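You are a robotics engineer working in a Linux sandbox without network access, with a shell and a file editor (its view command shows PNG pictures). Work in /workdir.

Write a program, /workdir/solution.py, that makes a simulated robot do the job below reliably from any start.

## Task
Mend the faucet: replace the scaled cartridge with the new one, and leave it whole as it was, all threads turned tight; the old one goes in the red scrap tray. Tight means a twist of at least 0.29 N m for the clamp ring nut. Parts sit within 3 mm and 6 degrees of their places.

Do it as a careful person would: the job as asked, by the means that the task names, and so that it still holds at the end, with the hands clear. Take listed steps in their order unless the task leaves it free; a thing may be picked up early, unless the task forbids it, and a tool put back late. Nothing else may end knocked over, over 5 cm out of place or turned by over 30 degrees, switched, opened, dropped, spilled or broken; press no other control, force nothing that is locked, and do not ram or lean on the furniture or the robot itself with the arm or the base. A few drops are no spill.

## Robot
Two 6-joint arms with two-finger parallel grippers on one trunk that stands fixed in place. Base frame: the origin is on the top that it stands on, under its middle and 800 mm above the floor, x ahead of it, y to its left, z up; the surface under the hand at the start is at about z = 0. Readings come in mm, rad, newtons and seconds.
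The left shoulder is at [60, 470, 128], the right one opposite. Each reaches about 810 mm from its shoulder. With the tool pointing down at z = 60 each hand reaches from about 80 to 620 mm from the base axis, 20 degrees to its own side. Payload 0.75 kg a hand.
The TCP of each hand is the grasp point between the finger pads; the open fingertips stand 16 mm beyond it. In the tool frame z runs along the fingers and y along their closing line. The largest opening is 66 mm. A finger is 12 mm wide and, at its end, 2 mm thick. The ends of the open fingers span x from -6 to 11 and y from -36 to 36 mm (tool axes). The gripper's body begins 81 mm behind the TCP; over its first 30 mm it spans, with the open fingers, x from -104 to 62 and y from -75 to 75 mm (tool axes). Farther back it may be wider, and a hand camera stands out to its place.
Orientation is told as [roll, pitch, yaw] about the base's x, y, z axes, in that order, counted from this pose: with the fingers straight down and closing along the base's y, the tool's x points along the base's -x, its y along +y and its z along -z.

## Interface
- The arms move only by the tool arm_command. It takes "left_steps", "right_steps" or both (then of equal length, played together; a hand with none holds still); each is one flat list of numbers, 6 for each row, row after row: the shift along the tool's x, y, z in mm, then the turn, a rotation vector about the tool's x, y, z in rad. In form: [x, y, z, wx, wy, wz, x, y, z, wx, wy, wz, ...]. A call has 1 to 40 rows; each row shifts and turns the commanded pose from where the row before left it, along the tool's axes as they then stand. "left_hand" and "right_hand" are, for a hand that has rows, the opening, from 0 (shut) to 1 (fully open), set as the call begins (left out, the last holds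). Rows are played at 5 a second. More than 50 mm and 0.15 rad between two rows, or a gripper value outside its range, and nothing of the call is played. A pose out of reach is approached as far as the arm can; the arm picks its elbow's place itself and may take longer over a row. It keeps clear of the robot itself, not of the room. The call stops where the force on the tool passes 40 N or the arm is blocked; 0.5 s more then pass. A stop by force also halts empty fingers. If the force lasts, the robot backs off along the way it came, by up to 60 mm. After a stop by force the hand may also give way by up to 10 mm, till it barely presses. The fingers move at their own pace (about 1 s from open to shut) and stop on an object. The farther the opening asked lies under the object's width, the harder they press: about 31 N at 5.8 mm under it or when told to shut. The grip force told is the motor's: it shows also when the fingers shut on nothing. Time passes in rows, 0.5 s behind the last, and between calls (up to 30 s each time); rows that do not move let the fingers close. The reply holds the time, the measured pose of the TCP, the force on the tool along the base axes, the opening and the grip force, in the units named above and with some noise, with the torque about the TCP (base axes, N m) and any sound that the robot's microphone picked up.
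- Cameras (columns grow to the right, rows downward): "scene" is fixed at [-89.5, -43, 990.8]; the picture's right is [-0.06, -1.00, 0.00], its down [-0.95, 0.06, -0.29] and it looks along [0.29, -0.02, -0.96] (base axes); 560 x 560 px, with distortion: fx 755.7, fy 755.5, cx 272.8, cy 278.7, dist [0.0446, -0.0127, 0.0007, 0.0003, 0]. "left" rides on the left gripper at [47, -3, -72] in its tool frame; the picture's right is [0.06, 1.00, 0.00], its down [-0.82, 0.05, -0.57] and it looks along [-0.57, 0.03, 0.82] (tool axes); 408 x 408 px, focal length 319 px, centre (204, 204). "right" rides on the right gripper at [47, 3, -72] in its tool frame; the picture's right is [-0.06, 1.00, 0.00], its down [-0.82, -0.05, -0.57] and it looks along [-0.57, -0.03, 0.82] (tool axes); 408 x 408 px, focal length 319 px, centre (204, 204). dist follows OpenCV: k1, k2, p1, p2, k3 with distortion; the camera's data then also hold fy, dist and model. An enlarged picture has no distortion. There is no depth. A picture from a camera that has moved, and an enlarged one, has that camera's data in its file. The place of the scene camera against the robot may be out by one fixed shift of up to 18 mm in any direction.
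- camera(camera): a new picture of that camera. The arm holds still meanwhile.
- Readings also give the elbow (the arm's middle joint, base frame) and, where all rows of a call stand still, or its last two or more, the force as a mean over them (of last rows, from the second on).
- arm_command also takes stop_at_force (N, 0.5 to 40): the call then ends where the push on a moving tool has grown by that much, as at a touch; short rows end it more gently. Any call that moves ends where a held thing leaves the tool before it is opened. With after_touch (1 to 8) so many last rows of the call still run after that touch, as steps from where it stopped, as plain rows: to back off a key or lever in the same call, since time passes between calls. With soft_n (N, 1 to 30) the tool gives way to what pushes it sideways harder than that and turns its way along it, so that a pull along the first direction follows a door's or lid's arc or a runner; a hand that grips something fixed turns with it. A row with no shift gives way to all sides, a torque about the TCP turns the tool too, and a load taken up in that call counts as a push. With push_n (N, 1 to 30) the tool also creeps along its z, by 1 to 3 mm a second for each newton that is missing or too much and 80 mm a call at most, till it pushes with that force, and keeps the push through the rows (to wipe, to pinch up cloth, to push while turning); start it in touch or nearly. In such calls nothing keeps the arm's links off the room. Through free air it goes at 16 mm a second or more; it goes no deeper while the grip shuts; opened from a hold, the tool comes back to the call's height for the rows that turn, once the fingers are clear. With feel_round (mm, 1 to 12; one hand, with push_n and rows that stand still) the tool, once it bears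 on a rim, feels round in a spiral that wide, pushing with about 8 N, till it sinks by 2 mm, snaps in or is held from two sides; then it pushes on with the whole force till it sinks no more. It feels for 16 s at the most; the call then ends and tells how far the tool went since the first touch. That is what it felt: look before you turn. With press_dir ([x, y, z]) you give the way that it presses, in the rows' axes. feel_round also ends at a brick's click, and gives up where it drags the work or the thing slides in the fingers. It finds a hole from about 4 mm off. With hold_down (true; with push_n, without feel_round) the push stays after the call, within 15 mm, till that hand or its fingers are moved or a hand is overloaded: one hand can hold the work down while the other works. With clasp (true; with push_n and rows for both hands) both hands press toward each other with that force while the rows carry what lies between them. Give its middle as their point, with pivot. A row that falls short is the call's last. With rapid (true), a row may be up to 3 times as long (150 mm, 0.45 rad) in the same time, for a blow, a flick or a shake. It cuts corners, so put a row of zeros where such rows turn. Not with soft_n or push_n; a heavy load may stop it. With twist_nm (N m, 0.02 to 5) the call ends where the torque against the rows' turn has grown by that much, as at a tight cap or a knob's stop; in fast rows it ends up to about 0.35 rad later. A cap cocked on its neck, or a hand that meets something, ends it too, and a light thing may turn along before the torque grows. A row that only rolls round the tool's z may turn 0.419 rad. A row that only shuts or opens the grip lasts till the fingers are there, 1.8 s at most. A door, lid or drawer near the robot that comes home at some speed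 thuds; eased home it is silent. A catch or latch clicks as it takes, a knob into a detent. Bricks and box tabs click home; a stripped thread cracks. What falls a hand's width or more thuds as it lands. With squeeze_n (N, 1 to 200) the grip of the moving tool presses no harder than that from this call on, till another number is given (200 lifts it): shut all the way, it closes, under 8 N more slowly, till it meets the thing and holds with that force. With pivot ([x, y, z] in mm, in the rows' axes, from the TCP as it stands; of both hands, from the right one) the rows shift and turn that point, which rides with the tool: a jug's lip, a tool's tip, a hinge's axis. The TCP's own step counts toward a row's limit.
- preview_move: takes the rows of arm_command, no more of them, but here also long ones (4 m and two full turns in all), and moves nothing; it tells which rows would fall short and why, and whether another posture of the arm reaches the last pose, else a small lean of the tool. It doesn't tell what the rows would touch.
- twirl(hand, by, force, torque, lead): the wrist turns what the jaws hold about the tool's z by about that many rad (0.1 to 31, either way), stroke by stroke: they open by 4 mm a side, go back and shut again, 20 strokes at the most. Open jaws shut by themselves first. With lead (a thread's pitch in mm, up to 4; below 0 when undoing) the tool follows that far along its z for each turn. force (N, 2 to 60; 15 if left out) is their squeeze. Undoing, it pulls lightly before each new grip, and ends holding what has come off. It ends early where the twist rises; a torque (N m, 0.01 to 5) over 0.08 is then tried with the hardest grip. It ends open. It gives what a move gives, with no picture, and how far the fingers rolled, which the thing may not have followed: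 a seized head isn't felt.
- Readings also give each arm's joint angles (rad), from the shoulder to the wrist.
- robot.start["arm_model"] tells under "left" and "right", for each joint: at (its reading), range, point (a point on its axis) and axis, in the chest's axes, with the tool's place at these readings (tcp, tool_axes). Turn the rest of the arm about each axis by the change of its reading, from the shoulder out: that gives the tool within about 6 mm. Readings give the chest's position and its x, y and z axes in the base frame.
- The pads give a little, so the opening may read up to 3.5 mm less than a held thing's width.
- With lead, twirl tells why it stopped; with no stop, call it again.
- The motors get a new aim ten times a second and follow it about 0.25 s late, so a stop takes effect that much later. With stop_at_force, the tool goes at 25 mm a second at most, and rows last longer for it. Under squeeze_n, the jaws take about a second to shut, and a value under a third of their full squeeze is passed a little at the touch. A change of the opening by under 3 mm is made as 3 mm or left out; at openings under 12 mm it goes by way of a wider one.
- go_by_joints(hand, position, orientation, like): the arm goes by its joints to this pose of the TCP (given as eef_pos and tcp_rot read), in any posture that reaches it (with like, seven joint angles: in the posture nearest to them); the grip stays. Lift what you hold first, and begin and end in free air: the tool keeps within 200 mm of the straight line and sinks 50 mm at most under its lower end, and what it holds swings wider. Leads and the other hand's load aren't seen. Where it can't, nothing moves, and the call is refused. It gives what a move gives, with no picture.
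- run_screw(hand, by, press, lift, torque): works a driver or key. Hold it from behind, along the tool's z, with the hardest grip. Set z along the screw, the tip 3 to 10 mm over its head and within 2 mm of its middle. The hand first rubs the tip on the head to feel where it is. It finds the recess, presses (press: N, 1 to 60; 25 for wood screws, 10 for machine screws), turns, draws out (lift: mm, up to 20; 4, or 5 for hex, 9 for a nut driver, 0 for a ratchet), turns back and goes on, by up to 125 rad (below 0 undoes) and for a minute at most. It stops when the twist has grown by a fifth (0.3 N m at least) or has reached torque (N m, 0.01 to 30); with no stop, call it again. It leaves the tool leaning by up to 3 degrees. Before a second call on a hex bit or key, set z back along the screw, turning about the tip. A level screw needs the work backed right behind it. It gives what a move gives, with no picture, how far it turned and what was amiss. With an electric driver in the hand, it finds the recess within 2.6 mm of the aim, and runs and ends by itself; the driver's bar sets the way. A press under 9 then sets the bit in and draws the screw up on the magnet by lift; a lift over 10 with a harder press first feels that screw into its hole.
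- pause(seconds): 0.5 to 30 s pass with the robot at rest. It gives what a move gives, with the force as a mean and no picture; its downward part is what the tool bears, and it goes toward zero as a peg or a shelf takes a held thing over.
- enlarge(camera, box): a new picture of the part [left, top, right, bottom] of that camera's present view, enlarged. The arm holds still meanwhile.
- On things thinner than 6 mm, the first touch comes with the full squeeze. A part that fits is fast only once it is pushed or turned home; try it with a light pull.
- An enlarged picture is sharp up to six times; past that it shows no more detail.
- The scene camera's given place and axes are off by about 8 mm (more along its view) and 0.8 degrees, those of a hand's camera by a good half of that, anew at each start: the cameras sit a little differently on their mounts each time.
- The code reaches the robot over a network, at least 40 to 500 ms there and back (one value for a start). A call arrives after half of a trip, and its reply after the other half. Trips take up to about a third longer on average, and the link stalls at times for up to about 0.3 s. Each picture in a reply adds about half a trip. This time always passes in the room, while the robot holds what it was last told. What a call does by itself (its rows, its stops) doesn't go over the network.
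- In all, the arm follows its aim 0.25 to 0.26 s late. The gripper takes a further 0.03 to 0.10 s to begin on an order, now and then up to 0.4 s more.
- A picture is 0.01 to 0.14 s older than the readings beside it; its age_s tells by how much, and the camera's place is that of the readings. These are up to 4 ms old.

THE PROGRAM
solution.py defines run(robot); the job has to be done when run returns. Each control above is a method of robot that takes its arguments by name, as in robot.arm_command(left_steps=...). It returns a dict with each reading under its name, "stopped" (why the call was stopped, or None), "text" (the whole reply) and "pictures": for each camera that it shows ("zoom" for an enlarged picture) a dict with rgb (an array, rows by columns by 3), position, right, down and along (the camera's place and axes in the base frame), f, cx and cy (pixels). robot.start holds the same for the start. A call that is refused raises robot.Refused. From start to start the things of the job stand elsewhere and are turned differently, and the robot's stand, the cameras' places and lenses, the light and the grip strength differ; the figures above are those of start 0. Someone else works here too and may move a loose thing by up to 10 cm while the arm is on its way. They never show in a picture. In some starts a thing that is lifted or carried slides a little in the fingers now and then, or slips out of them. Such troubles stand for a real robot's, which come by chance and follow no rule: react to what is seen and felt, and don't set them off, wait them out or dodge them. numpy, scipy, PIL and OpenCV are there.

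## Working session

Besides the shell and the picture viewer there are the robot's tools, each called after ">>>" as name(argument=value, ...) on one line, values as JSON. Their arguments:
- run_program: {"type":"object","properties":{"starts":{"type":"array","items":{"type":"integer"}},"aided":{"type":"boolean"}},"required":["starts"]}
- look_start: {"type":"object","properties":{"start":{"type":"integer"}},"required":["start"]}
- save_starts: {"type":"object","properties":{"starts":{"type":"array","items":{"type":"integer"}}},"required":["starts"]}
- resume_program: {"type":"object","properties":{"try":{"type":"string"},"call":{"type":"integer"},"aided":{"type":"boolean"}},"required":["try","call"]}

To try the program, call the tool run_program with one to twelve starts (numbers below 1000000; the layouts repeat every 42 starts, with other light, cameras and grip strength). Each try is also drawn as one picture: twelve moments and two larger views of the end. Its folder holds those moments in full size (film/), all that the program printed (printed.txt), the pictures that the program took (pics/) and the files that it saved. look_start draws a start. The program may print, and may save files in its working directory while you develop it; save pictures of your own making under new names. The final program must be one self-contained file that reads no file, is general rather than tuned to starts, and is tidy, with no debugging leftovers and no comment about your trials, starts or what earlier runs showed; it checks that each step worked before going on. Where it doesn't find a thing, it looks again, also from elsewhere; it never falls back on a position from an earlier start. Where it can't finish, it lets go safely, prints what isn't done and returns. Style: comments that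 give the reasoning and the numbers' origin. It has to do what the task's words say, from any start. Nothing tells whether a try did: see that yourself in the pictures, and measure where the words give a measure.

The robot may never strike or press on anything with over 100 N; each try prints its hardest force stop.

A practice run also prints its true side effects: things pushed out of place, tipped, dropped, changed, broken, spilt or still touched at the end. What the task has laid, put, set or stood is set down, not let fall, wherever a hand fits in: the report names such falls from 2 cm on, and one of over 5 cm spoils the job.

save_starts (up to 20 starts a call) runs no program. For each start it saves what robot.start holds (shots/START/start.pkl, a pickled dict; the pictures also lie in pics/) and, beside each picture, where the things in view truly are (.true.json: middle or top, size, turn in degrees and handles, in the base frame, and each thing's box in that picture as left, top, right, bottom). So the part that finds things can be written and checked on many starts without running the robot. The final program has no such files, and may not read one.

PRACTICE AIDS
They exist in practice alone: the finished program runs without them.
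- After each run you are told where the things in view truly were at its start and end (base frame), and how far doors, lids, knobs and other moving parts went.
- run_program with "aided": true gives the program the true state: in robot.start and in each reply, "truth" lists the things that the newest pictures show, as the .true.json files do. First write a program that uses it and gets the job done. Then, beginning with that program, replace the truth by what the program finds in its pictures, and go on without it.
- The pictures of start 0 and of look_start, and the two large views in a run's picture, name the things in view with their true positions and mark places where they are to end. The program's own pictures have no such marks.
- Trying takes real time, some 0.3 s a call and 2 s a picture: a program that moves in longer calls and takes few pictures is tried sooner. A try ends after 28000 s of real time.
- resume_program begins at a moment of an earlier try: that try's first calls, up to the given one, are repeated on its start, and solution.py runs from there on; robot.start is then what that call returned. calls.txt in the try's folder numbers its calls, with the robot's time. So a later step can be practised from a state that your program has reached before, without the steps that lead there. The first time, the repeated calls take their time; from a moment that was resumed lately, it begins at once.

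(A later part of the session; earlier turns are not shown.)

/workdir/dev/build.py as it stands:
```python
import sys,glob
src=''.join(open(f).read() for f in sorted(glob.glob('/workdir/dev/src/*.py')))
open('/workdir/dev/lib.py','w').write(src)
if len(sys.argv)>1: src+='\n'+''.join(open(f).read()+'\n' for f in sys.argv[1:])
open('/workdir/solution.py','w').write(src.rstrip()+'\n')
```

```bash
cd /workdir; export OMP_NUM_THREADS=1; python3 dev/build.py; md5sum solution.py dev/solution_038.py; wc -l solution.py; cat dev/src/55_workplace.py
```

```text
5160076cf86be9dbe3a8926c0714cff3  solution.py
5160076cf86be9dbe3a8926c0714cff3  dev/solution_038.py
2156 solution.py


# ---------------------------------------------------------------------------------------------
# The workplace: what stands where, and the ways of the hands through it
# ---------------------------------------------------------------------------------------------

# Table and board are drawn low, since fingertips may come closer to them than to other things.
SURFACES = [box((-700, 700), (-900, 900), (-50, -4)), box(BOARD_X, BOARD_Y, (0, BOARD_TOP - 4))]
# The leaflet leans behind the board; beside it and past the board's ends stand other people's things.
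CLUTTER = [np.vstack([box([186], (-250, 250), [0]), box([380], (-250, 250), (0, 265))]),
           box((205, 600), (250, 900), (0, 150)), box((205, 600), (-900, -250), (0, 150)),
           box((0, 205), (400, 900), (0, 150)), box((0, 205), (-900, -400), (0, 150))]
LEVER_REST = box((95, 125), (-107, -99), (BOARD_TOP, 26))       # a block on the board
HANDLE_AT_REST = flat_pose(110, -30, 0, BOARD_TOP)              # there the handle lies level
# The robot's camera pole and the feet and shoulders of its arms, in the base frame.
POLE = [cylinder(50, 0, 55), cylinder(37, 55, 95), np.vstack([ring(17, 95), ring(24, 700) - [180, 0, 0]])]
POLE += [solid + [60, y, 0] for y in (-470, 470) for solid in (cylinder(105, 0, 60), cylinder(58, 60, 220))]

# Places (x, y toward the arm's own side, z, yaw from its natural one) for calibrating an arm:
# spread in yaw to tell the camera's mount from the wrist's offsets, and high while it is rough.
VIEWPOINTS = [(0, 70, 215, 0), (-20, 30, 205, 0.9), (20, 30, 205, -0.9), (0, 0, 195, 2.2), (0, 0, 195, -2.2),
              (60, 130, 150, 0.3), (0, 30, 185, 0)]

TURNS = np.radians([0, 30, -30, 60, -60, 90, -90, 120, -120, 150, -150, 180])      # least first
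CLEARANCE = 20.0    # over things on the way; a load may have slid 15 mm down in the fingers
SPARE = 14.0        # of the reach, left over in a plan, since things never go quite as planned

Plan = collections.namedtuple("Plan", "arm grasp width opening target")


def opened(width, gaps=11.0):
    """An opening that leaves a gap on either side of a part."""
    return min(FULL_OPENING, width + 2 * gaps)


def first(items):
    return next(iter(items), None)


class Workplace:
    """Keeps track of the things on the table, and moves the hands without touching them."""

    def __init__(self, robot):
        self.robot = robot
        self.arms = [Arm(robot, "left"), Arm(robot, "right")]
        # The faucet's origin is on the table: it is the bench frame, unless someone moves it.
        self.faucet, self.tray = Body([PLATE] + BODY, np.eye(4)), make_tray()
        self.handle, self.dome, self.nut = make_handle(), make_dome(), make_nut()
        self.old, self.new = make_cartridge("scaled cartridge"), make_cartridge("new cartridge")
        self.things = [self.faucet, self.tray, self.handle, self.dome, self.nut, self.old, self.new]
        self.mounted = [self.old, self.nut, self.dome, self.handle]
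        for part in self.mounted:
            part.pose, part.lost = self.seat_of(part), False
        self.surfaces, self.rest = Body(SURFACES, np.eye(4)), Body([LEVER_REST], np.eye(4))
        self.clutter, self.pole = Body(CLUTTER, np.eye(4)), Body(POLE)

    def seat_of(self, part):
        return shifted(self.faucet.pose, z=part.seat)

    def holder(self, part):
        return first(arm for arm in self.arms if arm.load is part)

    def known(self, *others):
        return [thing for thing in self.things if not thing.lost and thing not in others]

    def obstacles(self, *others):
        """A lost thing counts where it was last seen: what fell may lie anywhere under that place."""
        placed = [thing for thing in self.things if thing.pose is not None and thing not in others]
        return [self.surfaces, self.rest, self.clutter, self.pole] + placed

    def is_over_faucet(self, part, where):
        off_axis = norm((where - self.faucet.pose)[:2, 3])
        return off_axis < 12 and where[2, 3] > part.seat - 5 and tilt_of(where) < 0.6

    def around(self, part, where):
        """What the hand must keep off with a part there. On the faucet, the others are inside it."""
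        return self.obstacles(part, *self.mounted * bool(self.is_over_faucet(part, where)))

    def level(self, point):
        """The height of whatever a thing would stand on there."""
        supports = [(self.tray, (-46, 46), (-51, 51), BOARD_TOP + TRAY_FLOOR),
                    (self.faucet, PLATE_X, PLATE_Y, PLATE_TOP), (self.surfaces, BOARD_X, BOARD_Y, BOARD_TOP)]
        for body, xs, ys, height in supports:
            if not body.lost:
                x, y, _ = apply(inv(body.pose), point)
                if xs[0] < x < xs[1] and ys[0] < y < ys[1]:
                    return height
        return 0.0

    # Setting up

    def park(self, arm):
        """Takes a hand to the side, out of the other's way and the scene camera's view."""
        if not arm.parked:
            aside = down_pose(260, 430 * arm.sign, 290, -arm.sign * math.pi / 2)
            if arm.model is not None:
                self.go(arm, inv(arm.model.bench()) @ aside)
                aside = arm.chain.forward(arm.q)
            arm.jump(aside)
            arm.parked = True

    def find_board(self):
        """The bench frame in the base frame, as the scene camera or else a hand's camera has it."""
        for arm in self.arms:
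            self.park(arm)
        for arm in [None] + self.arms:
            if arm is not None:
                arm.jump(down_pose(230, 150 * arm.sign, 320, -arm.sign * math.pi / 2))
                arm.parked = False
            found = find_bench(photograph(self.robot, "scene" if arm is None else arm.side))
            if arm is not None:
                self.park(arm)
            if found is not None and found[1] > 100:
                return found[0]
        raise Mishap("the work board is not in view")

    def calibrate(self, arm, bench):
        arm.model = model = Calibration(arm.chain, arm.mount, bench)
        for x, y, z, yaw in VIEWPOINTS:
            goals = (down_pose(x, arm.sign * (y + aside), z, arm.sign * (yaw - math.pi / 2))
                     for aside in range(0, 400, 20))
            goal = first(goal for goal in goals if arm.reaches(goal, SPARE))
            if goal is None:
                raise Mishap("the board is out of the %s arm's reach" % arm.side)
            self.travel(arm, goal)
            model.add_rough(arm.view(WHOLE_FAUCET))
            if len(model.views) == 3:
                model.find_fingers()
        model.refine((12, 6))
        model.find_fingers()
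        model.refine((4, 3, 3))
        if model.misfit() > 0.3:
            raise Mishap("the %s camera's pictures do not agree with one another" % arm.side)

    # Ways

    def is_clear(self, tool, opening, bodies, margin=4.0):
        balls = hand_shape(opening)
        return all(body.lift(apply(tool, balls[:, :3]), balls[:, 3] + margin).max() <= 0 for body in bodies)

    def hover(self, arm, tool, bodies, spare=0.0):
        """From 55 mm back, or else up, the open fingers are clear of a part and the camera sees it."""
        return first(hover for hover in (tool @ pose(np.eye(3), [0, 0, -55]), shifted(tool, z=55))
                     if arm.reaches(hover, spare) and self.is_clear(hover, FULL_OPENING, bodies))

    def route(self, arm, start, q, goal, shape, load, spare=0.0):
        """Joint angles up from start, across just over everything, and down to goal; or None.

        A load is carried low. An empty hand keeps over the height of a cartridge, in case one
        stands where it is not known to. The way bends aside where the arm cannot reach high enough."""
        end = arm.solve(goal)
        if end is None:
            return None
        chord = goal[:3, 3] - start[:3, 3]
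        length = norm(chord[:2])
        shares = np.linspace(0, 1, int(max(length / 14, np.abs(end - q).max() / 0.12)) + 2)
        # The wrist turns evenly, so it never has to pass the end of its range.
        axes = np.array([arm.model.tool(q + share * (end - q))[:3, :3] for share in shares])
        offsets = shape[:, :3] @ axes.transpose(0, 2, 1)
        floors = (120, 0) if load is None and length > 40 else (0,)
        for floor, bend in itertools.product(floors, (0, 70, -70, 140, -140) if length > 40 else (0,)):
            places = start[:3, 3] + np.outer(shares, chord)
            places += np.outer(np.sin(math.pi * shares) * bend, unit(np.cross(chord, UP)))
            balls = places[:, None] + offsets
            lifts = [body.lift(balls, shape[:, 3] + (4 if body is self.pole else CLEARANCE)).max(1)
                     for body in self.obstacles(load)]
            heights = np.maximum(places[:, 2] + np.maximum(np.max(lifts, 0), 0), floor)
            # No dips, and slopes of at most 1.5, since the soft arm cuts corners.
            heights = np.minimum(np.maximum.accumulate(heights), np.maximum.accumulate(heights[::-1])[::-1])
            apart = np.maximum(np.abs(shares[:, None] - shares) - shares[1], 0) * max(length, 14 * len(shares))
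            places[:, 2] = (heights - 1.5 * apart).max(1)
            stops = [start] + [pose(*stop) for stop in zip(axes, places)] + [goal]
            path = [q]
            for here, there in zip(stops, stops[1:]):
                leg = arm.line(here, there, path[-1], 12.0 if here is start or there is goal else 30.0, spare)
                if leg is None or np.abs(leg[0] - path[-1]).max() > 0.6:
                    break
                path += leg
            else:
                return path[1:]
        return None

    def way(self, arm, goal):
        """A route from where the arm is: direct, or else with a stop to turn in the open air."""
        start, shape = arm.tool(), arm.shape()
        detours = [[pose(end[:3, :3], [x, y * arm.sign, 190]) for end in (start, goal)]
                   for x, y in ((10, 110), (-40, 200))]
        for stops in [[]] + detours:
            path = [arm.q]
            for here, there in zip([start] + stops, stops + [goal]):
                leg = self.route(arm, here, path[-1], there, shape, arm.load)
                if leg is None:
                    break
                path += leg
            else:
                return path[1:]
        return None

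    def go(self, arm, goal):
        path = self.way(arm, goal)
        if path is None:
            raise Mishap("the %s arm has no way to where it should go" % arm.side)
        arm.follow(path)

    def travel(self, arm, goal):
        """Goes somewhere over the table, with the other hand out of the way."""
        for other in self.arms:
            if other is not arm:
                self.park(other)
        self.go(arm, goal)

    def spots(self, part, postures):
        """Poses for a part on free places of the board: roomy ones first, then those near the faucet."""
        corners = part.corners - part.middle
        size = max([norm(corners @ axes[:2].T, axis=1).max() for axes in postures], default=0)
        grid = box(np.arange(BOARD_X[0] + size + 15, BOARD_X[1] - size - 15, 20),
                   np.arange(BOARD_Y[0] + size + 15, BOARD_Y[1] - size - 15, 20), [BOARD_TOP])
        bodies = self.known(part) + [self.rest]
        if part is not self.handle:
            bodies.append(Body(self.handle.solids, HANDLE_AT_REST))
        room = np.sum([np.all([np.isinf(body.lift(grid, size + space)) for body in bodies], 0)
                       for space in (12, 28, 45)], 0)
        shoulders = apply(self.pole.pose, [arm.chain.shoulder for arm in self.arms])
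        nearer = shoulders[int(norm(shoulders[1]) < norm(shoulders[0]) - 30)]   # the left has more room
        stretch = np.maximum(norm(grid - nearer, axis=1) - 490, 0)
        prices = norm(grid - self.faucet.pose[:3, 3], axis=1) - 70 * room + 3 * stretch
        prices[room == 0] = np.inf
        for _ in range(12):
            if np.isinf(prices.min()):
                return
            place = grid[prices.argmin()]
            prices[norm(grid - place, axis=1) < 60] = np.inf
            for axes, yaw in itertools.product(postures, TURNS):
                yield part.resting(turn([0, 0, bearing(part.pose) + yaw]) @ axes, place)

    def ways_to_take(self, part, start, mounting):
        """Plans without a target, each with its joint angles. Only where roomy grasps are
        scarce may the fingers open less widely and brush what is next to the part."""
        bodies, reached = self.around(part, start), []
        for (grasp, width), arm in itertools.product(part.grasps(start, mounting), self.arms):
            q = arm.solve(start @ grasp, None, SPARE)
            if q is not None and self.hover(arm, start @ grasp, bodies, SPARE) is not None:
                reached.append((arm, grasp, width, q))
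        for gaps, margin in ((11, 4), (7, 0), (6, -2)):
            ways = [(Plan(arm, grasp, width, opened(width, gaps), None), q) for arm, grasp, width, q in reached
                    if self.is_clear(start @ grasp, opened(width, gaps), bodies, margin)]
            if len(ways) >= 4 or mounting:
                break
        return ways

    def plans(self, part, start, targets, mounting):
        """The easiest arm and grasp for taking a part from start to each target that has one."""
        holder = self.holder(part) if start is part.pose else None
        if holder is None:
            spare, ways = SPARE, self.ways_to_take(part, start, mounting)
        else:
            spare, ways = SPARE / 3, [(Plan(holder, inv(holder.grasp), holder.width, None, None), holder.q)]

        def price(plan, q, target):
            tool = target @ plan.grasp
            end = plan.arm.solve(tool, None, spare) if is_from_above(tool) else None
            if end is None:
                return np.inf
            # Held far from its middle, a part swings; and a finger under it is in its way when it is let go.
            swing = norm(apply(plan.grasp, PAD) - part.bulk.mean(0)) / 15
            return plan.arm.effort(q) + plan.arm.effort(end) + swing + 5 * abs(tool[2, 1])

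        def works(plan, q, target):
            arm, tool, bodies = plan.arm, target @ plan.grasp, self.around(part, target)
            if (not self.is_clear(tool, opened(plan.width), bodies)
                    or self.hover(arm, tool, bodies, spare) is None):
                return False
            shape = loaded_shape(plan.width, part, inv(plan.grasp))
            if not self.route(arm, start @ plan.grasp, q, tool, shape, part, spare):
                return False
            # The way to the part matters only if this is the next thing to be done.
            return (holder is not None or start is not part.pose
                    or self.way(arm, self.hover(arm, start @ plan.grasp, self.around(part, start))))

        for target in targets:
            prices = [price(plan, q, target) for plan, q in ways]
            plan = first(ways[i][0] for i in np.argsort(prices)
                         if prices[i] < np.inf and works(*ways[i], target))
            if plan is not None:
                yield plan._replace(target=target)

    def detour(self, part, targets, mounting):
        """A plan that sets a part down nearer to what is needed, where no one grasp gets it there.

        A hand at the table can turn a part by about 90 degrees, so it may take several of them."""
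        def righted():
            return self.spots(part, [part.upright] + part.rightings)

        as_it_is = turn([0, 0, -bearing(part.pose)]) @ part.pose[:3, :3]
        stages = [([part.upright], targets, mounting), (part.rightings, None, False),
                  (part.reposes, righted, False), ([as_it_is], None, False)]
        for postures, onward, onward_mounting in stages:
            for plan in self.plans(part, part.pose, self.spots(part, postures), part in self.mounted):
                if onward is None or first(self.plans(part, plan.target, onward(), onward_mounting)):
                    return plan
        raise Mishap("no arm can take the %s where it should go" % part.name)

    # Looking

    def covers(self, *others):
        return [solid for body in self.known(*others) + [self.rest] for solid in body.covers()]

    def sight(self, picture, thing):
        return Sight(picture, self.known(thing) + [self.rest, self.pole])

    def overview(self):
        """A picture from the scene camera, set by the board's edges."""
        for arm in self.arms:
            self.park(arm)
        picture = photograph(self.robot, "scene")
        picture.pose = self.pole.pose @ picture.pose
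        spread = np.array([25, 25, 20, 0.03, 0.03, 0.03])
        rough_align(picture, self.covers(self.faucet) + BODY, spread)
        align(picture, self.covers(self.faucet) + BODY, spread)
        picture.hide_robot()
        return picture

    def look_from(self, arm, goals):
        """A free hand's picture from the first of some poses that it can get to, or None."""
        for goal in goals if arm.load is None else ():
            if (arm.reaches(goal, SPARE) and self.is_clear(shifted(goal, z=-10), FULL_OPENING, self.obstacles())
                    and self.way(arm, goal)):
                self.travel(arm, goal)
                return arm.view().picture
        return None

    def survey(self, near):
        """Pictures of the whole work area: from the scene camera, and then from the hands, nearest first."""
        yield self.overview()
        places = box((-130, 40), (-260, -130, 0, 130, 260), [210])
        for x, y, z in places[np.argsort(norm(places - near, axis=1))]:
            for arm in self.arms:
                picture = self.look_from(arm, [down_pose(x, y + 60 * arm.sign, z, -arm.sign * math.pi / 2)])
                if picture is not None:
                    yield picture
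                    break

    def look_around(self, point):
        """Pictures of a point from three or four sides. The camera stands 47 mm ahead of the TCP
        and 72 mm over it; looking back at a slope of 0.55, it sees just past the fingertips."""
        pictures = []
        for arm in sorted(self.arms, key=lambda arm: norm(apply(self.pole.pose, arm.chain.shoulder) - point)):
            for yaw in (2.2, 0.75, -0.75, -2.2) if len(pictures) < 3 else ():
                picture = self.look_from(arm, (down_pose(*point[:2], z, yaw - arm.sign * math.pi / 2)
                                               @ pose(np.eye(3), [0.55 * (z - point[2] + 72) - 47, 0, 0])
                                               for z in (125, 160, 190, 220) if z > point[2] + 70))
                pictures += [picture] * (picture is not None)
        return pictures

    def cubes(self, near, reach):
        """Where a part may have come to rest: on the ground, or up on something."""
        steps = np.arange(-reach, reach + 1, CUBE)
        cubes = box(near[0] + steps, near[1] + steps, np.arange(11, 140, CUBE))
        cubes = cubes[((cubes > TABLE.min(0)) & (cubes < TABLE.max(0)))[:, :2].all(1)]
        return cubes[(cubes[:, 2] < CUBE) | (np.min([body.distance(cubes) for body in self.known()], 0) < 18)]

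    def is_possible(self, part, where):
        """Whether a part has room there. On the faucet's axis, the parts go into one another."""
        core = apply(where, np.vstack([(solid[::3] + solid.mean(0)) / 2 for solid in part.solids]))
        return all(np.mean(body.distance(core) < -1.5) < 0.15 for body in self.around(part, where)
                   if body is not self.faucet or not self.is_over_faucet(part, where))

    def looks_right(self, part, sights, where):
        """The cartridges have one shape, but the new one is blue and the scaled one brown."""
        body, blues = apply(where, cylinder(15, 15, 40)), []
        for picture in (sight.picture for sight in sights):
            facing = body[np.argsort(norm(body - picture.pose[:3, 3], axis=1))[:16]]
            blues.append(np.median(picture.lookup(picture.blue, picture.project(facing))))
        return part not in (self.old, self.new) or (np.median(blues) > 0.2) == (part is self.new)

    def identify(self, part, sights, near, reach):
        """The best match for a part within reach of a point."""
        possible = functools.partial(self.is_possible, part)
        rough = filter(possible, hunt(part, sights, self.cubes(near, reach)))
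        matches = [fit_pose(part, sights, where) for where in itertools.islice(rough, 40)]
        matches.sort(key=lambda match: -match.weight)
        matches = [match for match in matches if possible(match.pose)][:6]
        if part in (self.old, self.new):        # the hunt passes over the lug
            spins = [flat_pose(0, 0, yaw) for yaw in np.radians(range(0, 360, 10))]
            spun = [best(judge(part, sights, match.pose @ spin) for spin in spins) for match in matches]
            matches = [fit_pose(part, sights, match.pose) for match in spun]
        return best(match for match in matches if self.looks_right(part, sights, match.pose))

    def inspect(self, part, near, reach):
        """Looks for a part from all round a point, and once more round the part if it lies aside."""
        sights, aim = [], near
        for _ in range(2):
            sights += [self.sight(picture, part) for picture in self.look_around(aim)]
            match = self.identify(part, sights, near, reach)
            if match.quality < FAIR or norm(apply(match.pose, part.middle) - aim) < 35:
                break
            aim = apply(match.pose, part.middle)
        return match

    def spot(self, picture):
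        """The two places where a picture shows the most edges on what should be bare ground."""
        known = self.covers() + self.clutter.covers() + self.pole.covers()
        unknown = picture.outline([TABLE]) > picture.outline(known, 3)
        rim = cv2.morphologyEx(picture.outline([BOARD]), cv2.MORPH_GRADIENT, np.ones((13, 13), np.uint8))
        edges = Sight(picture, []).lines.max(0) ** 2 * (unknown > rim)
        size = 18 * picture.f / picture.pose[2, 3]
        busy = blur(edges.astype(np.float32), size) * size
        peaks = np.argwhere((busy > 0.5) & (busy == cv2.dilate(busy, np.ones((int(3 * size),) * 2, np.uint8))))
        return picture.at_height(peaks[np.argsort(-busy[tuple(peaks.T)])[:2], ::-1], 30)

    def hints(self, part):
        """Where to look for a lost part, and how far round: first where it was last seen."""
        near, tried = np.zeros(3), []
        if part.pose is not None:
            near = np.minimum(part.centre(), [np.inf, np.inf, 50])
            tried.append(near)
            yield near, 72
        for picture in self.survey(near):
            for place in self.spot(picture):
                if all(norm((place - other)[:2]) > 40 for other in tried):
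                    tried.append(place)
                    yield place, 48

    def search(self, part):
        """Finds a part in whatever way it lies. A faint match is taken only if there is no good one."""
        part.lost, matches = True, [best([])]
        for near, reach in self.hints(part):
            matches.append(self.inspect(part, near, reach))
            if matches[-1].quality > GOOD or matches[-1].weight > AMPLE:
                break
        _, quality, where = max(matches, key=lambda match: match.quality)
        if quality < FAIR:
            raise Mishap("the %s is nowhere to be seen" % part.name)
        level = self.level(where[:3, 3])
        if tilt_of(where) < 0.06 and abs(where[2, 3] - level) < 2.5:        # it stands flat
            where = flat_pose(where[0, 3], where[1, 3], heading(where), level)
        part.pose, part.lost = where, False

    def search_tray(self):
        for picture in self.survey(np.zeros(3) if self.tray.pose is None else self.tray.centre()):
            votes = np.where(picture.warm > 0.55, 1.0, -1.0)        # red
            found = find_slab(picture, votes, self.tray.corners, flat_pose(40, 0), 340)
            if found is not None:
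                # The tray is nearly square, so its colour alone may have it a quarter turn out.
                starts = [found @ flat_pose(0, 0, yaw, BOARD_TOP) for yaw in (0, math.pi / 2)]
                sights, reaches = [self.sight(picture, self.tray)], (12, 12, 8, 6, 4, 3, 2, 1)
                matches = [fit_pose(self.tray, sights, start, 2 * ON_THE_FLAT, reaches) for start in starts]
                self.tray.pose = best(matches).pose
                if self.confirm(self.tray, picture):
                    return
        raise Mishap("the scrap tray is nowhere to be seen")

    def confirm(self, thing, picture):
        """Corrects a resting thing's pose by a picture. Returns whether it is still there."""
        shows_no_turn = thing in (self.nut, self.dome) and tilt_of(thing.pose) < 0.1
        freedoms = ON_THE_FLAT[:2] if shows_no_turn else ON_THE_FLAT
        match = fit_pose(thing, [self.sight(picture, thing)], thing.pose, freedoms)
        thing.lost = match.quality < FAIR
        if not thing.lost:
            thing.pose = match.pose
        return not thing.lost

    def move_faucet(self, where):
        for part in self.mounted:
            part.pose = where @ inv(self.faucet.pose) @ part.pose
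        self.faucet.pose = where

    def fit_faucet(self, picture, reaches=(10, 4, 3)):
        """Corrects the faucet's pose by its plate's edges. Returns whether enough of them fit."""
        camera, before = picture.pose, self.faucet.pose
        covers = [apply(inv(before), solid) for solid in self.covers(self.faucet)] + BODY
        picture.pose = inv(before) @ camera
        fitting = align(picture, covers, np.array([2, 2, 1e-3, 1e-6, 1e-6, 0.02]), reaches, with_rim=False)
        in_view = edges_in_view(picture, covers, with_rim=False)[0]
        found, picture.pose = camera @ inv(picture.pose), camera
        # The long edges would still fit after a shift along them, so the ends are counted apart.
        ends = [(np.abs(points[:, 0]) < PLATE_X[1] - 4).sum() for points in (fitting, in_view)]
        if len(fitting) < max(15, 0.65 * len(in_view)) or ends[0] < 0.3 * ends[1] - 1:
            return False
        self.move_faucet(flat_pose(found[0, 3], found[1, 3], heading(found)))
        return True

    def confirm_faucet(self, picture):
        """The faucet stands loose, so it is checked before each step on it. Returns whether it stayed."""
        before = self.faucet.pose
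        if self.fit_faucet(picture):
            return norm(gap(self.faucet.pose, before)[:3]) < 8
        for picture in self.survey(before[:3, 3]):
            votes = np.where(picture.blue > picture.board_blue - 0.28, -1.0, picture.light < 110)    # dark grey
            found = find_slab(picture, votes, PLATE, before, 130)
            if found is not None:
                self.move_faucet(found)
                if self.fit_faucet(picture, (30, 15, 6, 3)):
                    return False
                self.move_faucet(before)
        raise Mishap("the faucet is nowhere to be seen")

    def confirm_grasp(self, arm, picture):
        """Finds how the part sits in the fingers: between the pads it can slide and swing."""
        part, tool, sights = arm.load, arm.tool(), [self.sight(picture, arm.load)]
        x, y, z = tool[:3, :3].T
        freedoms = np.array([np.r_[2 * x, 0, 0, 0], np.r_[2 * z, 0, 0, 0], np.r_[0, 0, 0, 0.03 * y]])
        match = best(fit_pose(part, sights, shifted(part.pose, z=rise), freedoms) for rise in range(8, -25, -4))
        if part is self.handle:         # its round hub can roll there as well
            match = fit_turn(part, sights, match.pose, freedoms)
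        if match.quality > FAIR:
            part.pose, arm.grasp = match.pose, inv(tool) @ match.pose
```

```bash
cd /workdir; cat dev/src/60_job.py
```

```text
# ---------------------------------------------------------------------------------------------
# The job
# ---------------------------------------------------------------------------------------------

STEM_TOP, BORE_TOP = 135.0, 94.0
THREAD = 19.0               # rad from the nut's seat to the end of its thread
LEAD = 1.5 / (2 * math.pi)  # mm per rad
STROKE = 2.45               # the wrist rolls this far either way, well inside its range
TIGHT = 0.29                # N m, as the task has it
TWIST = 0.38                # aimed at, for the reading's noise of 0.03; the fingers hold about 0.55


class Job(Workplace):
    """The steps. Each can be begun again from wherever a mishap has left things."""

    def __init__(self, robot):
        super().__init__(robot)
        self.nut_rise = 0.0         # over its seat, along the thread
        self.nut_yaw = 0.0          # of the hand that turns it
        self.nut_turned = 0.0       # since it was put on
        self.nut_astray = False     # it missed the thread, and has to be put on anew

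    def set_up(self):
        for arm in self.arms:
            self.park(arm)
            arm.model = None
        bench = self.find_board()
        self.pole.pose = inv(bench)
        for arm in self.arms:
            self.calibrate(arm, bench)
        # Each camera has the robot's own place only to a centimetre; their mean is better.
        benches = np.mean([bench] + [arm.model.bench() for arm in self.arms], 0)
        self.pole.pose = inv(flat_pose(benches[0, 3], benches[1, 3], heading(benches)))

    # Taking and putting

    def take(self, part, plan, sure=False):
        """Grips a part as planned. Returns False if a last look does not show it there."""
        arm, before = plan.arm, part.pose
        self.travel(arm, self.hover(arm, part.pose @ plan.grasp, self.around(part, part.pose)))
        if part in self.mounted:
            if not self.confirm_faucet(arm.view().picture):
                return False
        elif not sure and not self.confirm(part, arm.view().picture):
            return False
        goal = part.pose @ plan.grasp
        if norm(gap(part.pose, before)[:3]) > 3:
            arm.move(part.pose @ inv(before) @ arm.tool())
        arm.grip(plan.opening)
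        arm.move(goal, 8.0)
        if abs(gap(goal, arm.tool())[2]) > 2.5:
            arm.slide(goal, 2)
        if arm.tool()[2, 3] < goal[2, 3] + 5:
            arm.settle(goal)
            arm.grip(0)
        # A square stem that is met askew reads up to 4.5 mm wider.
        if not -2.5 < arm.opening - plan.width < (5.5 if plan.width < 10 else 4.5):
            part.lost = part not in self.mounted
            raise Mishap("the fingers did not close on the %s" % part.name)
        # The pads centre the part and square it up; along them it stays where it stood.
        planned = inv(plan.grasp)
        arm.hold(part, nudged(planned, gap(inv(arm.tool()) @ part.pose, planned) * [1, 0, 1, 0, 1, 0]))
        return True

    def let_go(self, arm):
        """Opens the fingers no wider than needed, and draws the hand back."""
        bodies = self.obstacles() if arm.load is None else self.around(arm.load, arm.load.pose)
        arm.relax()
        arm.grip(opened(arm.opening))
        tool = arm.tool()
        for back in (self.hover(arm, tool, bodies), shifted(tool, z=45), shifted(tool, z=25)):
            if back is not None and arm.line(tool, back, arm.q) is not None:
                arm.move(back, 10.0)
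                break
        arm.grip(FULL_OPENING)

    def set_down(self, part, plan):
        """Lowers a part till it bears, lets go, and looks how it has come to rest."""
        arm = plan.arm
        self.travel(arm, shifted(plan.target, z=CLEARANCE) @ inv(arm.grasp))
        self.confirm_grasp(arm, arm.view().picture)
        goal = shifted(plan.target @ inv(arm.grasp), z=-7)
        if arm.slide(goal, 1.5):        # it may have slid up in the fingers, or the arm's model is out
            arm.slide(shifted(goal, z=-10), 1.5)
        if arm.tool()[2, 3] > goal[2, 3] + 24:
            raise Mishap("something is in the way under the %s" % part.name)
        touched = part.pose
        self.let_go(arm)
        part.pose = shifted(plan.target, *(touched - plan.target)[:2, 3])
        stands = plan.target is HANDLE_AT_REST or norm(plan.target[2, :3] - part.upright[2]) < 0.01
        if part is self.new or not (stands and self.confirm(part, arm.view().picture)):
            self.search(part)       # it takes views from all round to find the lug, or a part that tipped

    def fetch(self, part, targets, mounting=False):
        """Gets a part in hand so that it can reach one of the poses that targets() lists."""
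        for _ in range(12):
            sure = False
            if part.lost:
                before = part.pose
                self.search(part)
                sure = norm(gap(part.pose, before)[:3]) < 2     # one view doubted what several confirm
            direct = first(self.plans(part, part.pose, targets(), mounting or part in self.mounted))
            plan = direct or self.detour(part, targets, mounting)
            if plan.arm.load is not part and not self.take(part, plan, sure):
                continue
            if part in self.mounted:
                self.pull_off(plan.arm, part)
            elif direct:
                return plan
            else:
                self.set_down(part, plan)
        raise Mishap("the %s could not be got hold of" % part.name)

    def pull_off(self, arm, part):
        """Handle and dome pop off with 2 to 6 N. The nut is unscrewed, and then lifts freely."""
        if part is self.nut:
            self.unscrew(arm)
        elif not arm.slide(shifted(arm.tool(), z=10), 14):
            raise Mishap("the %s does not come off" % part.name)
        self.mounted.remove(part)
        clear = flat_pose(*self.faucet.pose[:2, 3], heading(part.pose), self.clear_height(part))
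        arm.move(clear @ inv(arm.grasp), 8.0)

    def clear_height(self, part):
        """The height of a part's foot at which it has just left the faucet."""
        return (BORE_TOP if part in (self.old, self.new) else STEM_TOP) + 7

    # The nut

    def turn_nut(self, arm, angle, lift=0.0):
        """Turns the hand about the faucet's axis, following the thread if it holds the nut."""
        start = shifted(self.seat_of(self.nut), z=self.nut.holds[0].point[2] + self.nut_rise)
        lead = LEAD if arm.load is not None else 0.0
        steps = np.linspace(0, angle, int(abs(angle) / 0.13) + 2)[1:]
        path = [arm.q]
        for step in steps:
            goal = down_pose(*start[:3, 3] + UP * lead * step, self.nut_yaw + step) @ pose(np.eye(3), -PAD)
            path.append(arm.solve(goal, path[-1]))
            if path[-1] is None:
                raise Mishap("the %s arm cannot turn the nut" % arm.side)
        self.nut_yaw += angle
        self.nut_rise = np.clip(self.nut_rise + lead * angle, 0, LEAD * THREAD)
        arm.follow(path[1:], arm.give(lift))
        return goal

    def regrip_nut(self, arm, roll):
        """Lets go of the nut, winds the wrist to a roll, and grips again."""
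        width = self.nut.holds[0].width
        arm.relax()
        arm.grip(width + 12)
        self.nut_yaw = heading(arm.tool())
        arm.settle(self.turn_nut(arm, roll - arm.roll()))
        arm.grip(0)
        if abs(arm.opening - width) > 2.5:
            raise Mishap("the fingers did not close on the nut")
        arm.hold(self.nut, inv(arm.tool()) @ shifted(self.seat_of(self.nut), z=self.nut_rise))

    def unscrew(self, arm):
        """The faucet is light enough to be lifted by its nut, so the pull waits for a spare stroke."""
        needed = math.ceil((THREAD - self.nut_rise / LEAD) / (2 * STROKE) - 0.01) + 1
        for stroke in range(1, needed + 5):
            self.regrip_nut(arm, -STROKE)
            self.turn_nut(arm, 2 * STROKE, 1.0)
            if stroke >= needed and arm.slide(shifted(arm.tool(), z=9), 5):
                return
        raise Mishap("the nut does not come off")

    def tighten(self):
        """Screws the nut down, at the end in steps too short for the twist to outgrow the grip.

        The twist reading includes the wrist's friction, which the free run down the thread shows."""
        if self.nut_astray:
            self.put_on(self.nut)
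        plan = first(self.plans(self.nut, self.nut.pose, [self.nut.pose], True))
        if plan is None or not self.take(self.nut, plan):
            raise Mishap("the nut is not within reach where it was")
        arm, free, twist, seated = plan.arm, [0.15] * 3, 0.0, False
        self.regrip_nut(arm, STROKE)
        while twist < TWIST and self.nut_turned < 2 * THREAD:
            if arm.roll() < -STROKE + 0.2:
                self.regrip_nut(arm, STROKE)
            step = 0.04 if seated else 0.18 if self.nut_turned > THREAD - 2.5 else 0.58
            self.turn_nut(arm, -step, -3.0 if self.nut_turned < 2 * math.pi else -1.0)
            self.nut_turned += step
            twist = arm.twist - np.median(free)
            if twist < 0.15:
                free.append(arm.twist)
            else:
                seated = self.nut_turned > THREAD - 2.5
                if twist > TIGHT:       # at rest the friction fades from the reading, which adds a margin
                    twist = np.mean([arm.twist, arm.wait().twist, arm.wait().twist]) - np.median(free)
        self.let_go(arm)
        self.nut_astray = not THREAD - 4 < self.nut_turned < 2 * THREAD
        if self.nut_astray:
            raise Mishap("the nut stopped after %.1f turns, not 3" % (self.nut_turned / (2 * math.pi)))
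        self.nut.pose = self.seat_of(self.nut)
        print("The nut is tight: %.2f N m after %.1f turns." % (twist, self.nut_turned / (2 * math.pi)))

    # The steps

    def find_spare(self):
        """Makes sure of the tray and the new cartridge before anything is taken apart."""
        self.search_tray()
        self.search(self.new)

    def lay_aside(self, part):
        def places():
            if part is self.handle and self.is_free(part, HANDLE_AT_REST):
                yield HANDLE_AT_REST
            yield from self.spots(part, [part.upright])

        self.set_down(part, self.fetch(part, places))

    def is_free(self, part, where):
        return all(np.isinf(thing.lift(apply(where, part.bulk), 15.0)).all() for thing in self.known(part))

    def scrap(self):
        """Sets the scaled cartridge down in the middle of the tray, standing or else lying."""
        def places():
            floor = self.tray.pose[:3, 3] + UP * TRAY_FLOOR
            postures = [self.old.upright] if tilt_of(self.old.pose) < 0.9 else self.old.reposes
            for axes, yaw in itertools.product(postures, TURNS):
                yield self.old.resting(turn([0, 0, bearing(self.old.pose) + yaw]) @ axes, floor)

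        for _ in range(6):
            if self.tray.lost:
                self.search_tray()
            if self.old.lost:
                self.search(self.old)
            if self.is_scrapped():
                return
            plan = self.fetch(self.old, places)
            self.travel(plan.arm, shifted(plan.target, z=40) @ inv(plan.arm.grasp))
            if self.confirm(self.tray, plan.arm.view().picture):
                self.set_down(self.old, plan)
        raise Mishap("the scaled cartridge is not in the tray")

    def is_scrapped(self):
        """Whether the scaled cartridge is down on the tray's floor, with its middle well inside."""
        in_tray = inv(self.tray.pose) @ self.old.pose
        return (not self.holder(self.old) and apply(in_tray, self.old.corners)[:, 2].min() < TRAY_FLOOR + 4
                and np.abs(apply(in_tray, UP * 25)[:2]).max() < 42)

    def put_on(self, part):
        """Brings a part over the faucet and sets it home. A round one may be turned any way."""
        yaws = TURNS if part in (self.nut, self.dome) else [0.0]
        plan = self.fetch(part, lambda: [self.seat_of(part) @ flat_pose(0, 0, yaw) for yaw in yaws], True)
        arm, yaw = plan.arm, inv(self.seat_of(part)) @ plan.target
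        over = shifted(yaw, z=self.clear_height(part) - part.seat)
        self.travel(arm, shifted(self.seat_of(part) @ over, z=CLEARANCE - 7) @ inv(arm.grasp))
        picture = arm.view().picture
        if not self.confirm_faucet(picture):
            raise Mishap("the faucet is no longer where it stood")
        self.confirm_grasp(arm, picture)
        arm.move(self.seat_of(part) @ over @ inv(arm.grasp))
        arm.settle(self.seat_of(part) @ over @ inv(arm.grasp), arm.grasp[:3, 3])
        rise = LEAD * THREAD if part is self.nut else 0.0       # the nut comes to rest on its thread
        home = shifted(self.seat_of(part) @ yaw, z=rise)
        if not self.press_home(arm, home):
            self.lay_aside(part)        # there it is measured and taken anew
            part.lost = True
            raise Mishap("the %s does not go home" % part.name)
        self.let_go(arm)
        self.mounted.append(part)
        part.pose = home
        if part is self.nut:
            self.nut_rise, self.nut_turned, self.nut_astray = rise, 0.0, False
        if part is self.handle:
            self.check_handle(arm.view().picture)

    def check_handle(self, picture):
        """The handle stays turned as it was pushed on. 3 mm at its middle are 5 degrees, and one
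        picture tells its turn to within 1.5."""
        home = self.handle.pose
        match = fit_turn(self.handle, [self.sight(picture, self.handle)], home, ANY_WAY[:3] / 5)
        askew = math.degrees(abs(gap(match.pose, home)[5]))
        if match.quality > FAIR and askew > 3.5:
            raise Mishap("the handle sits %.0f degrees askew" % askew)

    def press_home(self, arm, home):
        """Lowers the load to a pose. Dome and handle are pushed on till they are heard to snap."""
        part = arm.load
        for _ in range(4):
            arm.slide(shifted(home, z=-7) @ inv(arm.grasp), 3, 5.0, "snap")
            if "snap" not in arm.sounds and part.pose[2, 3] > home[2, 3] + 4:
                self.confirm_grasp(arm, arm.view().picture)     # it may merely have slid in the fingers
            if "snap" in arm.sounds or part.pose[2, 3] < home[2, 3] + 4:
                break
            arm.feel(home @ inv(arm.grasp))
        else:
            return False
        if part not in (self.dome, self.handle):
            return True
        if "snap" not in arm.sounds:
            arm.slide(shifted(home, z=-12) @ inv(arm.grasp), 16, 5.0, "snap")
        return "snap" in arm.sounds

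    def finish(self):
        """Takes the hands away, and looks once more that the scaled cartridge is in the tray."""
        picture = self.overview()
        for thing in (self.tray, self.old):
            self.confirm(thing, picture)
        self.scrap()
        for arm in self.arms:
            self.park(arm)

    def recover(self):
        """After a mishap: a hand keeps only what is loose, and else opens and goes aside."""
        for arm in self.arms:
            if arm.parked or arm.model is None:
                continue
            if arm.load in self.mounted or (arm.load is None and arm.opening < FULL_OPENING - 2):
                self.let_go(arm)
            else:
                arm.relax()
        for part in self.mounted:
            part.pose, part.lost = shifted(self.seat_of(part), z=self.nut_rise * (part is self.nut)), False
        for arm in self.arms:
            if arm.load is None:
                self.park(arm)

    def give_up(self):
        """Sets down what a hand still holds, and takes the hands away, each as far as it can."""
        for arm in self.arms:
            with contextlib.suppress(Mishap, self.robot.Refused):
                self.recover()
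                part = arm.load
                if part is not None:
                    spots = self.spots(part, [part.upright] + part.reposes)
                    plan = first(self.plans(part, part.pose, spots, False))
                    if plan is not None:
                        self.set_down(part, plan)
            with contextlib.suppress(Mishap, self.robot.Refused):
                if arm.load is not None:        # no free place is in reach: straight down, then
                    arm.slide(shifted(arm.tool(), z=-arm.tool()[2, 3]), 1.5)
                    self.let_go(arm)
            with contextlib.suppress(Mishap, self.robot.Refused):
                self.park(arm)


def run(robot):
    job = Job(robot)
    steps = [("find the faucet", job.set_up),
             ("find the tray and the new cartridge", job.find_spare),
             ("take off the handle", lambda: job.lay_aside(job.handle)),
             ("take off the dome cover", lambda: job.lay_aside(job.dome)),
             ("take off the clamp ring nut", lambda: job.lay_aside(job.nut)),
             ("put the scaled cartridge in the tray", job.scrap),
             ("put in the new cartridge", lambda: job.put_on(job.new)),
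             ("put on the clamp ring nut", lambda: job.put_on(job.nut)),
             ("tighten the clamp ring nut", job.tighten),
             ("put on the dome cover", lambda: job.put_on(job.dome)),
             ("put on the handle", lambda: job.put_on(job.handle)),
             ("take the hands away and check the tray", job.finish)]
    for index, (name, step) in enumerate(steps):
        for attempt in range(6):
            try:
                if attempt:
                    job.recover()
                step()
                break
            except (Mishap, robot.Refused) as mishap:
                print("While trying to %s: %s." % (name, mishap))
        else:
            job.give_up()
            print("Not done: " + "; ".join(name for name, _ in steps[index:]) + ".")
            return
    print("The faucet is mended.")
```

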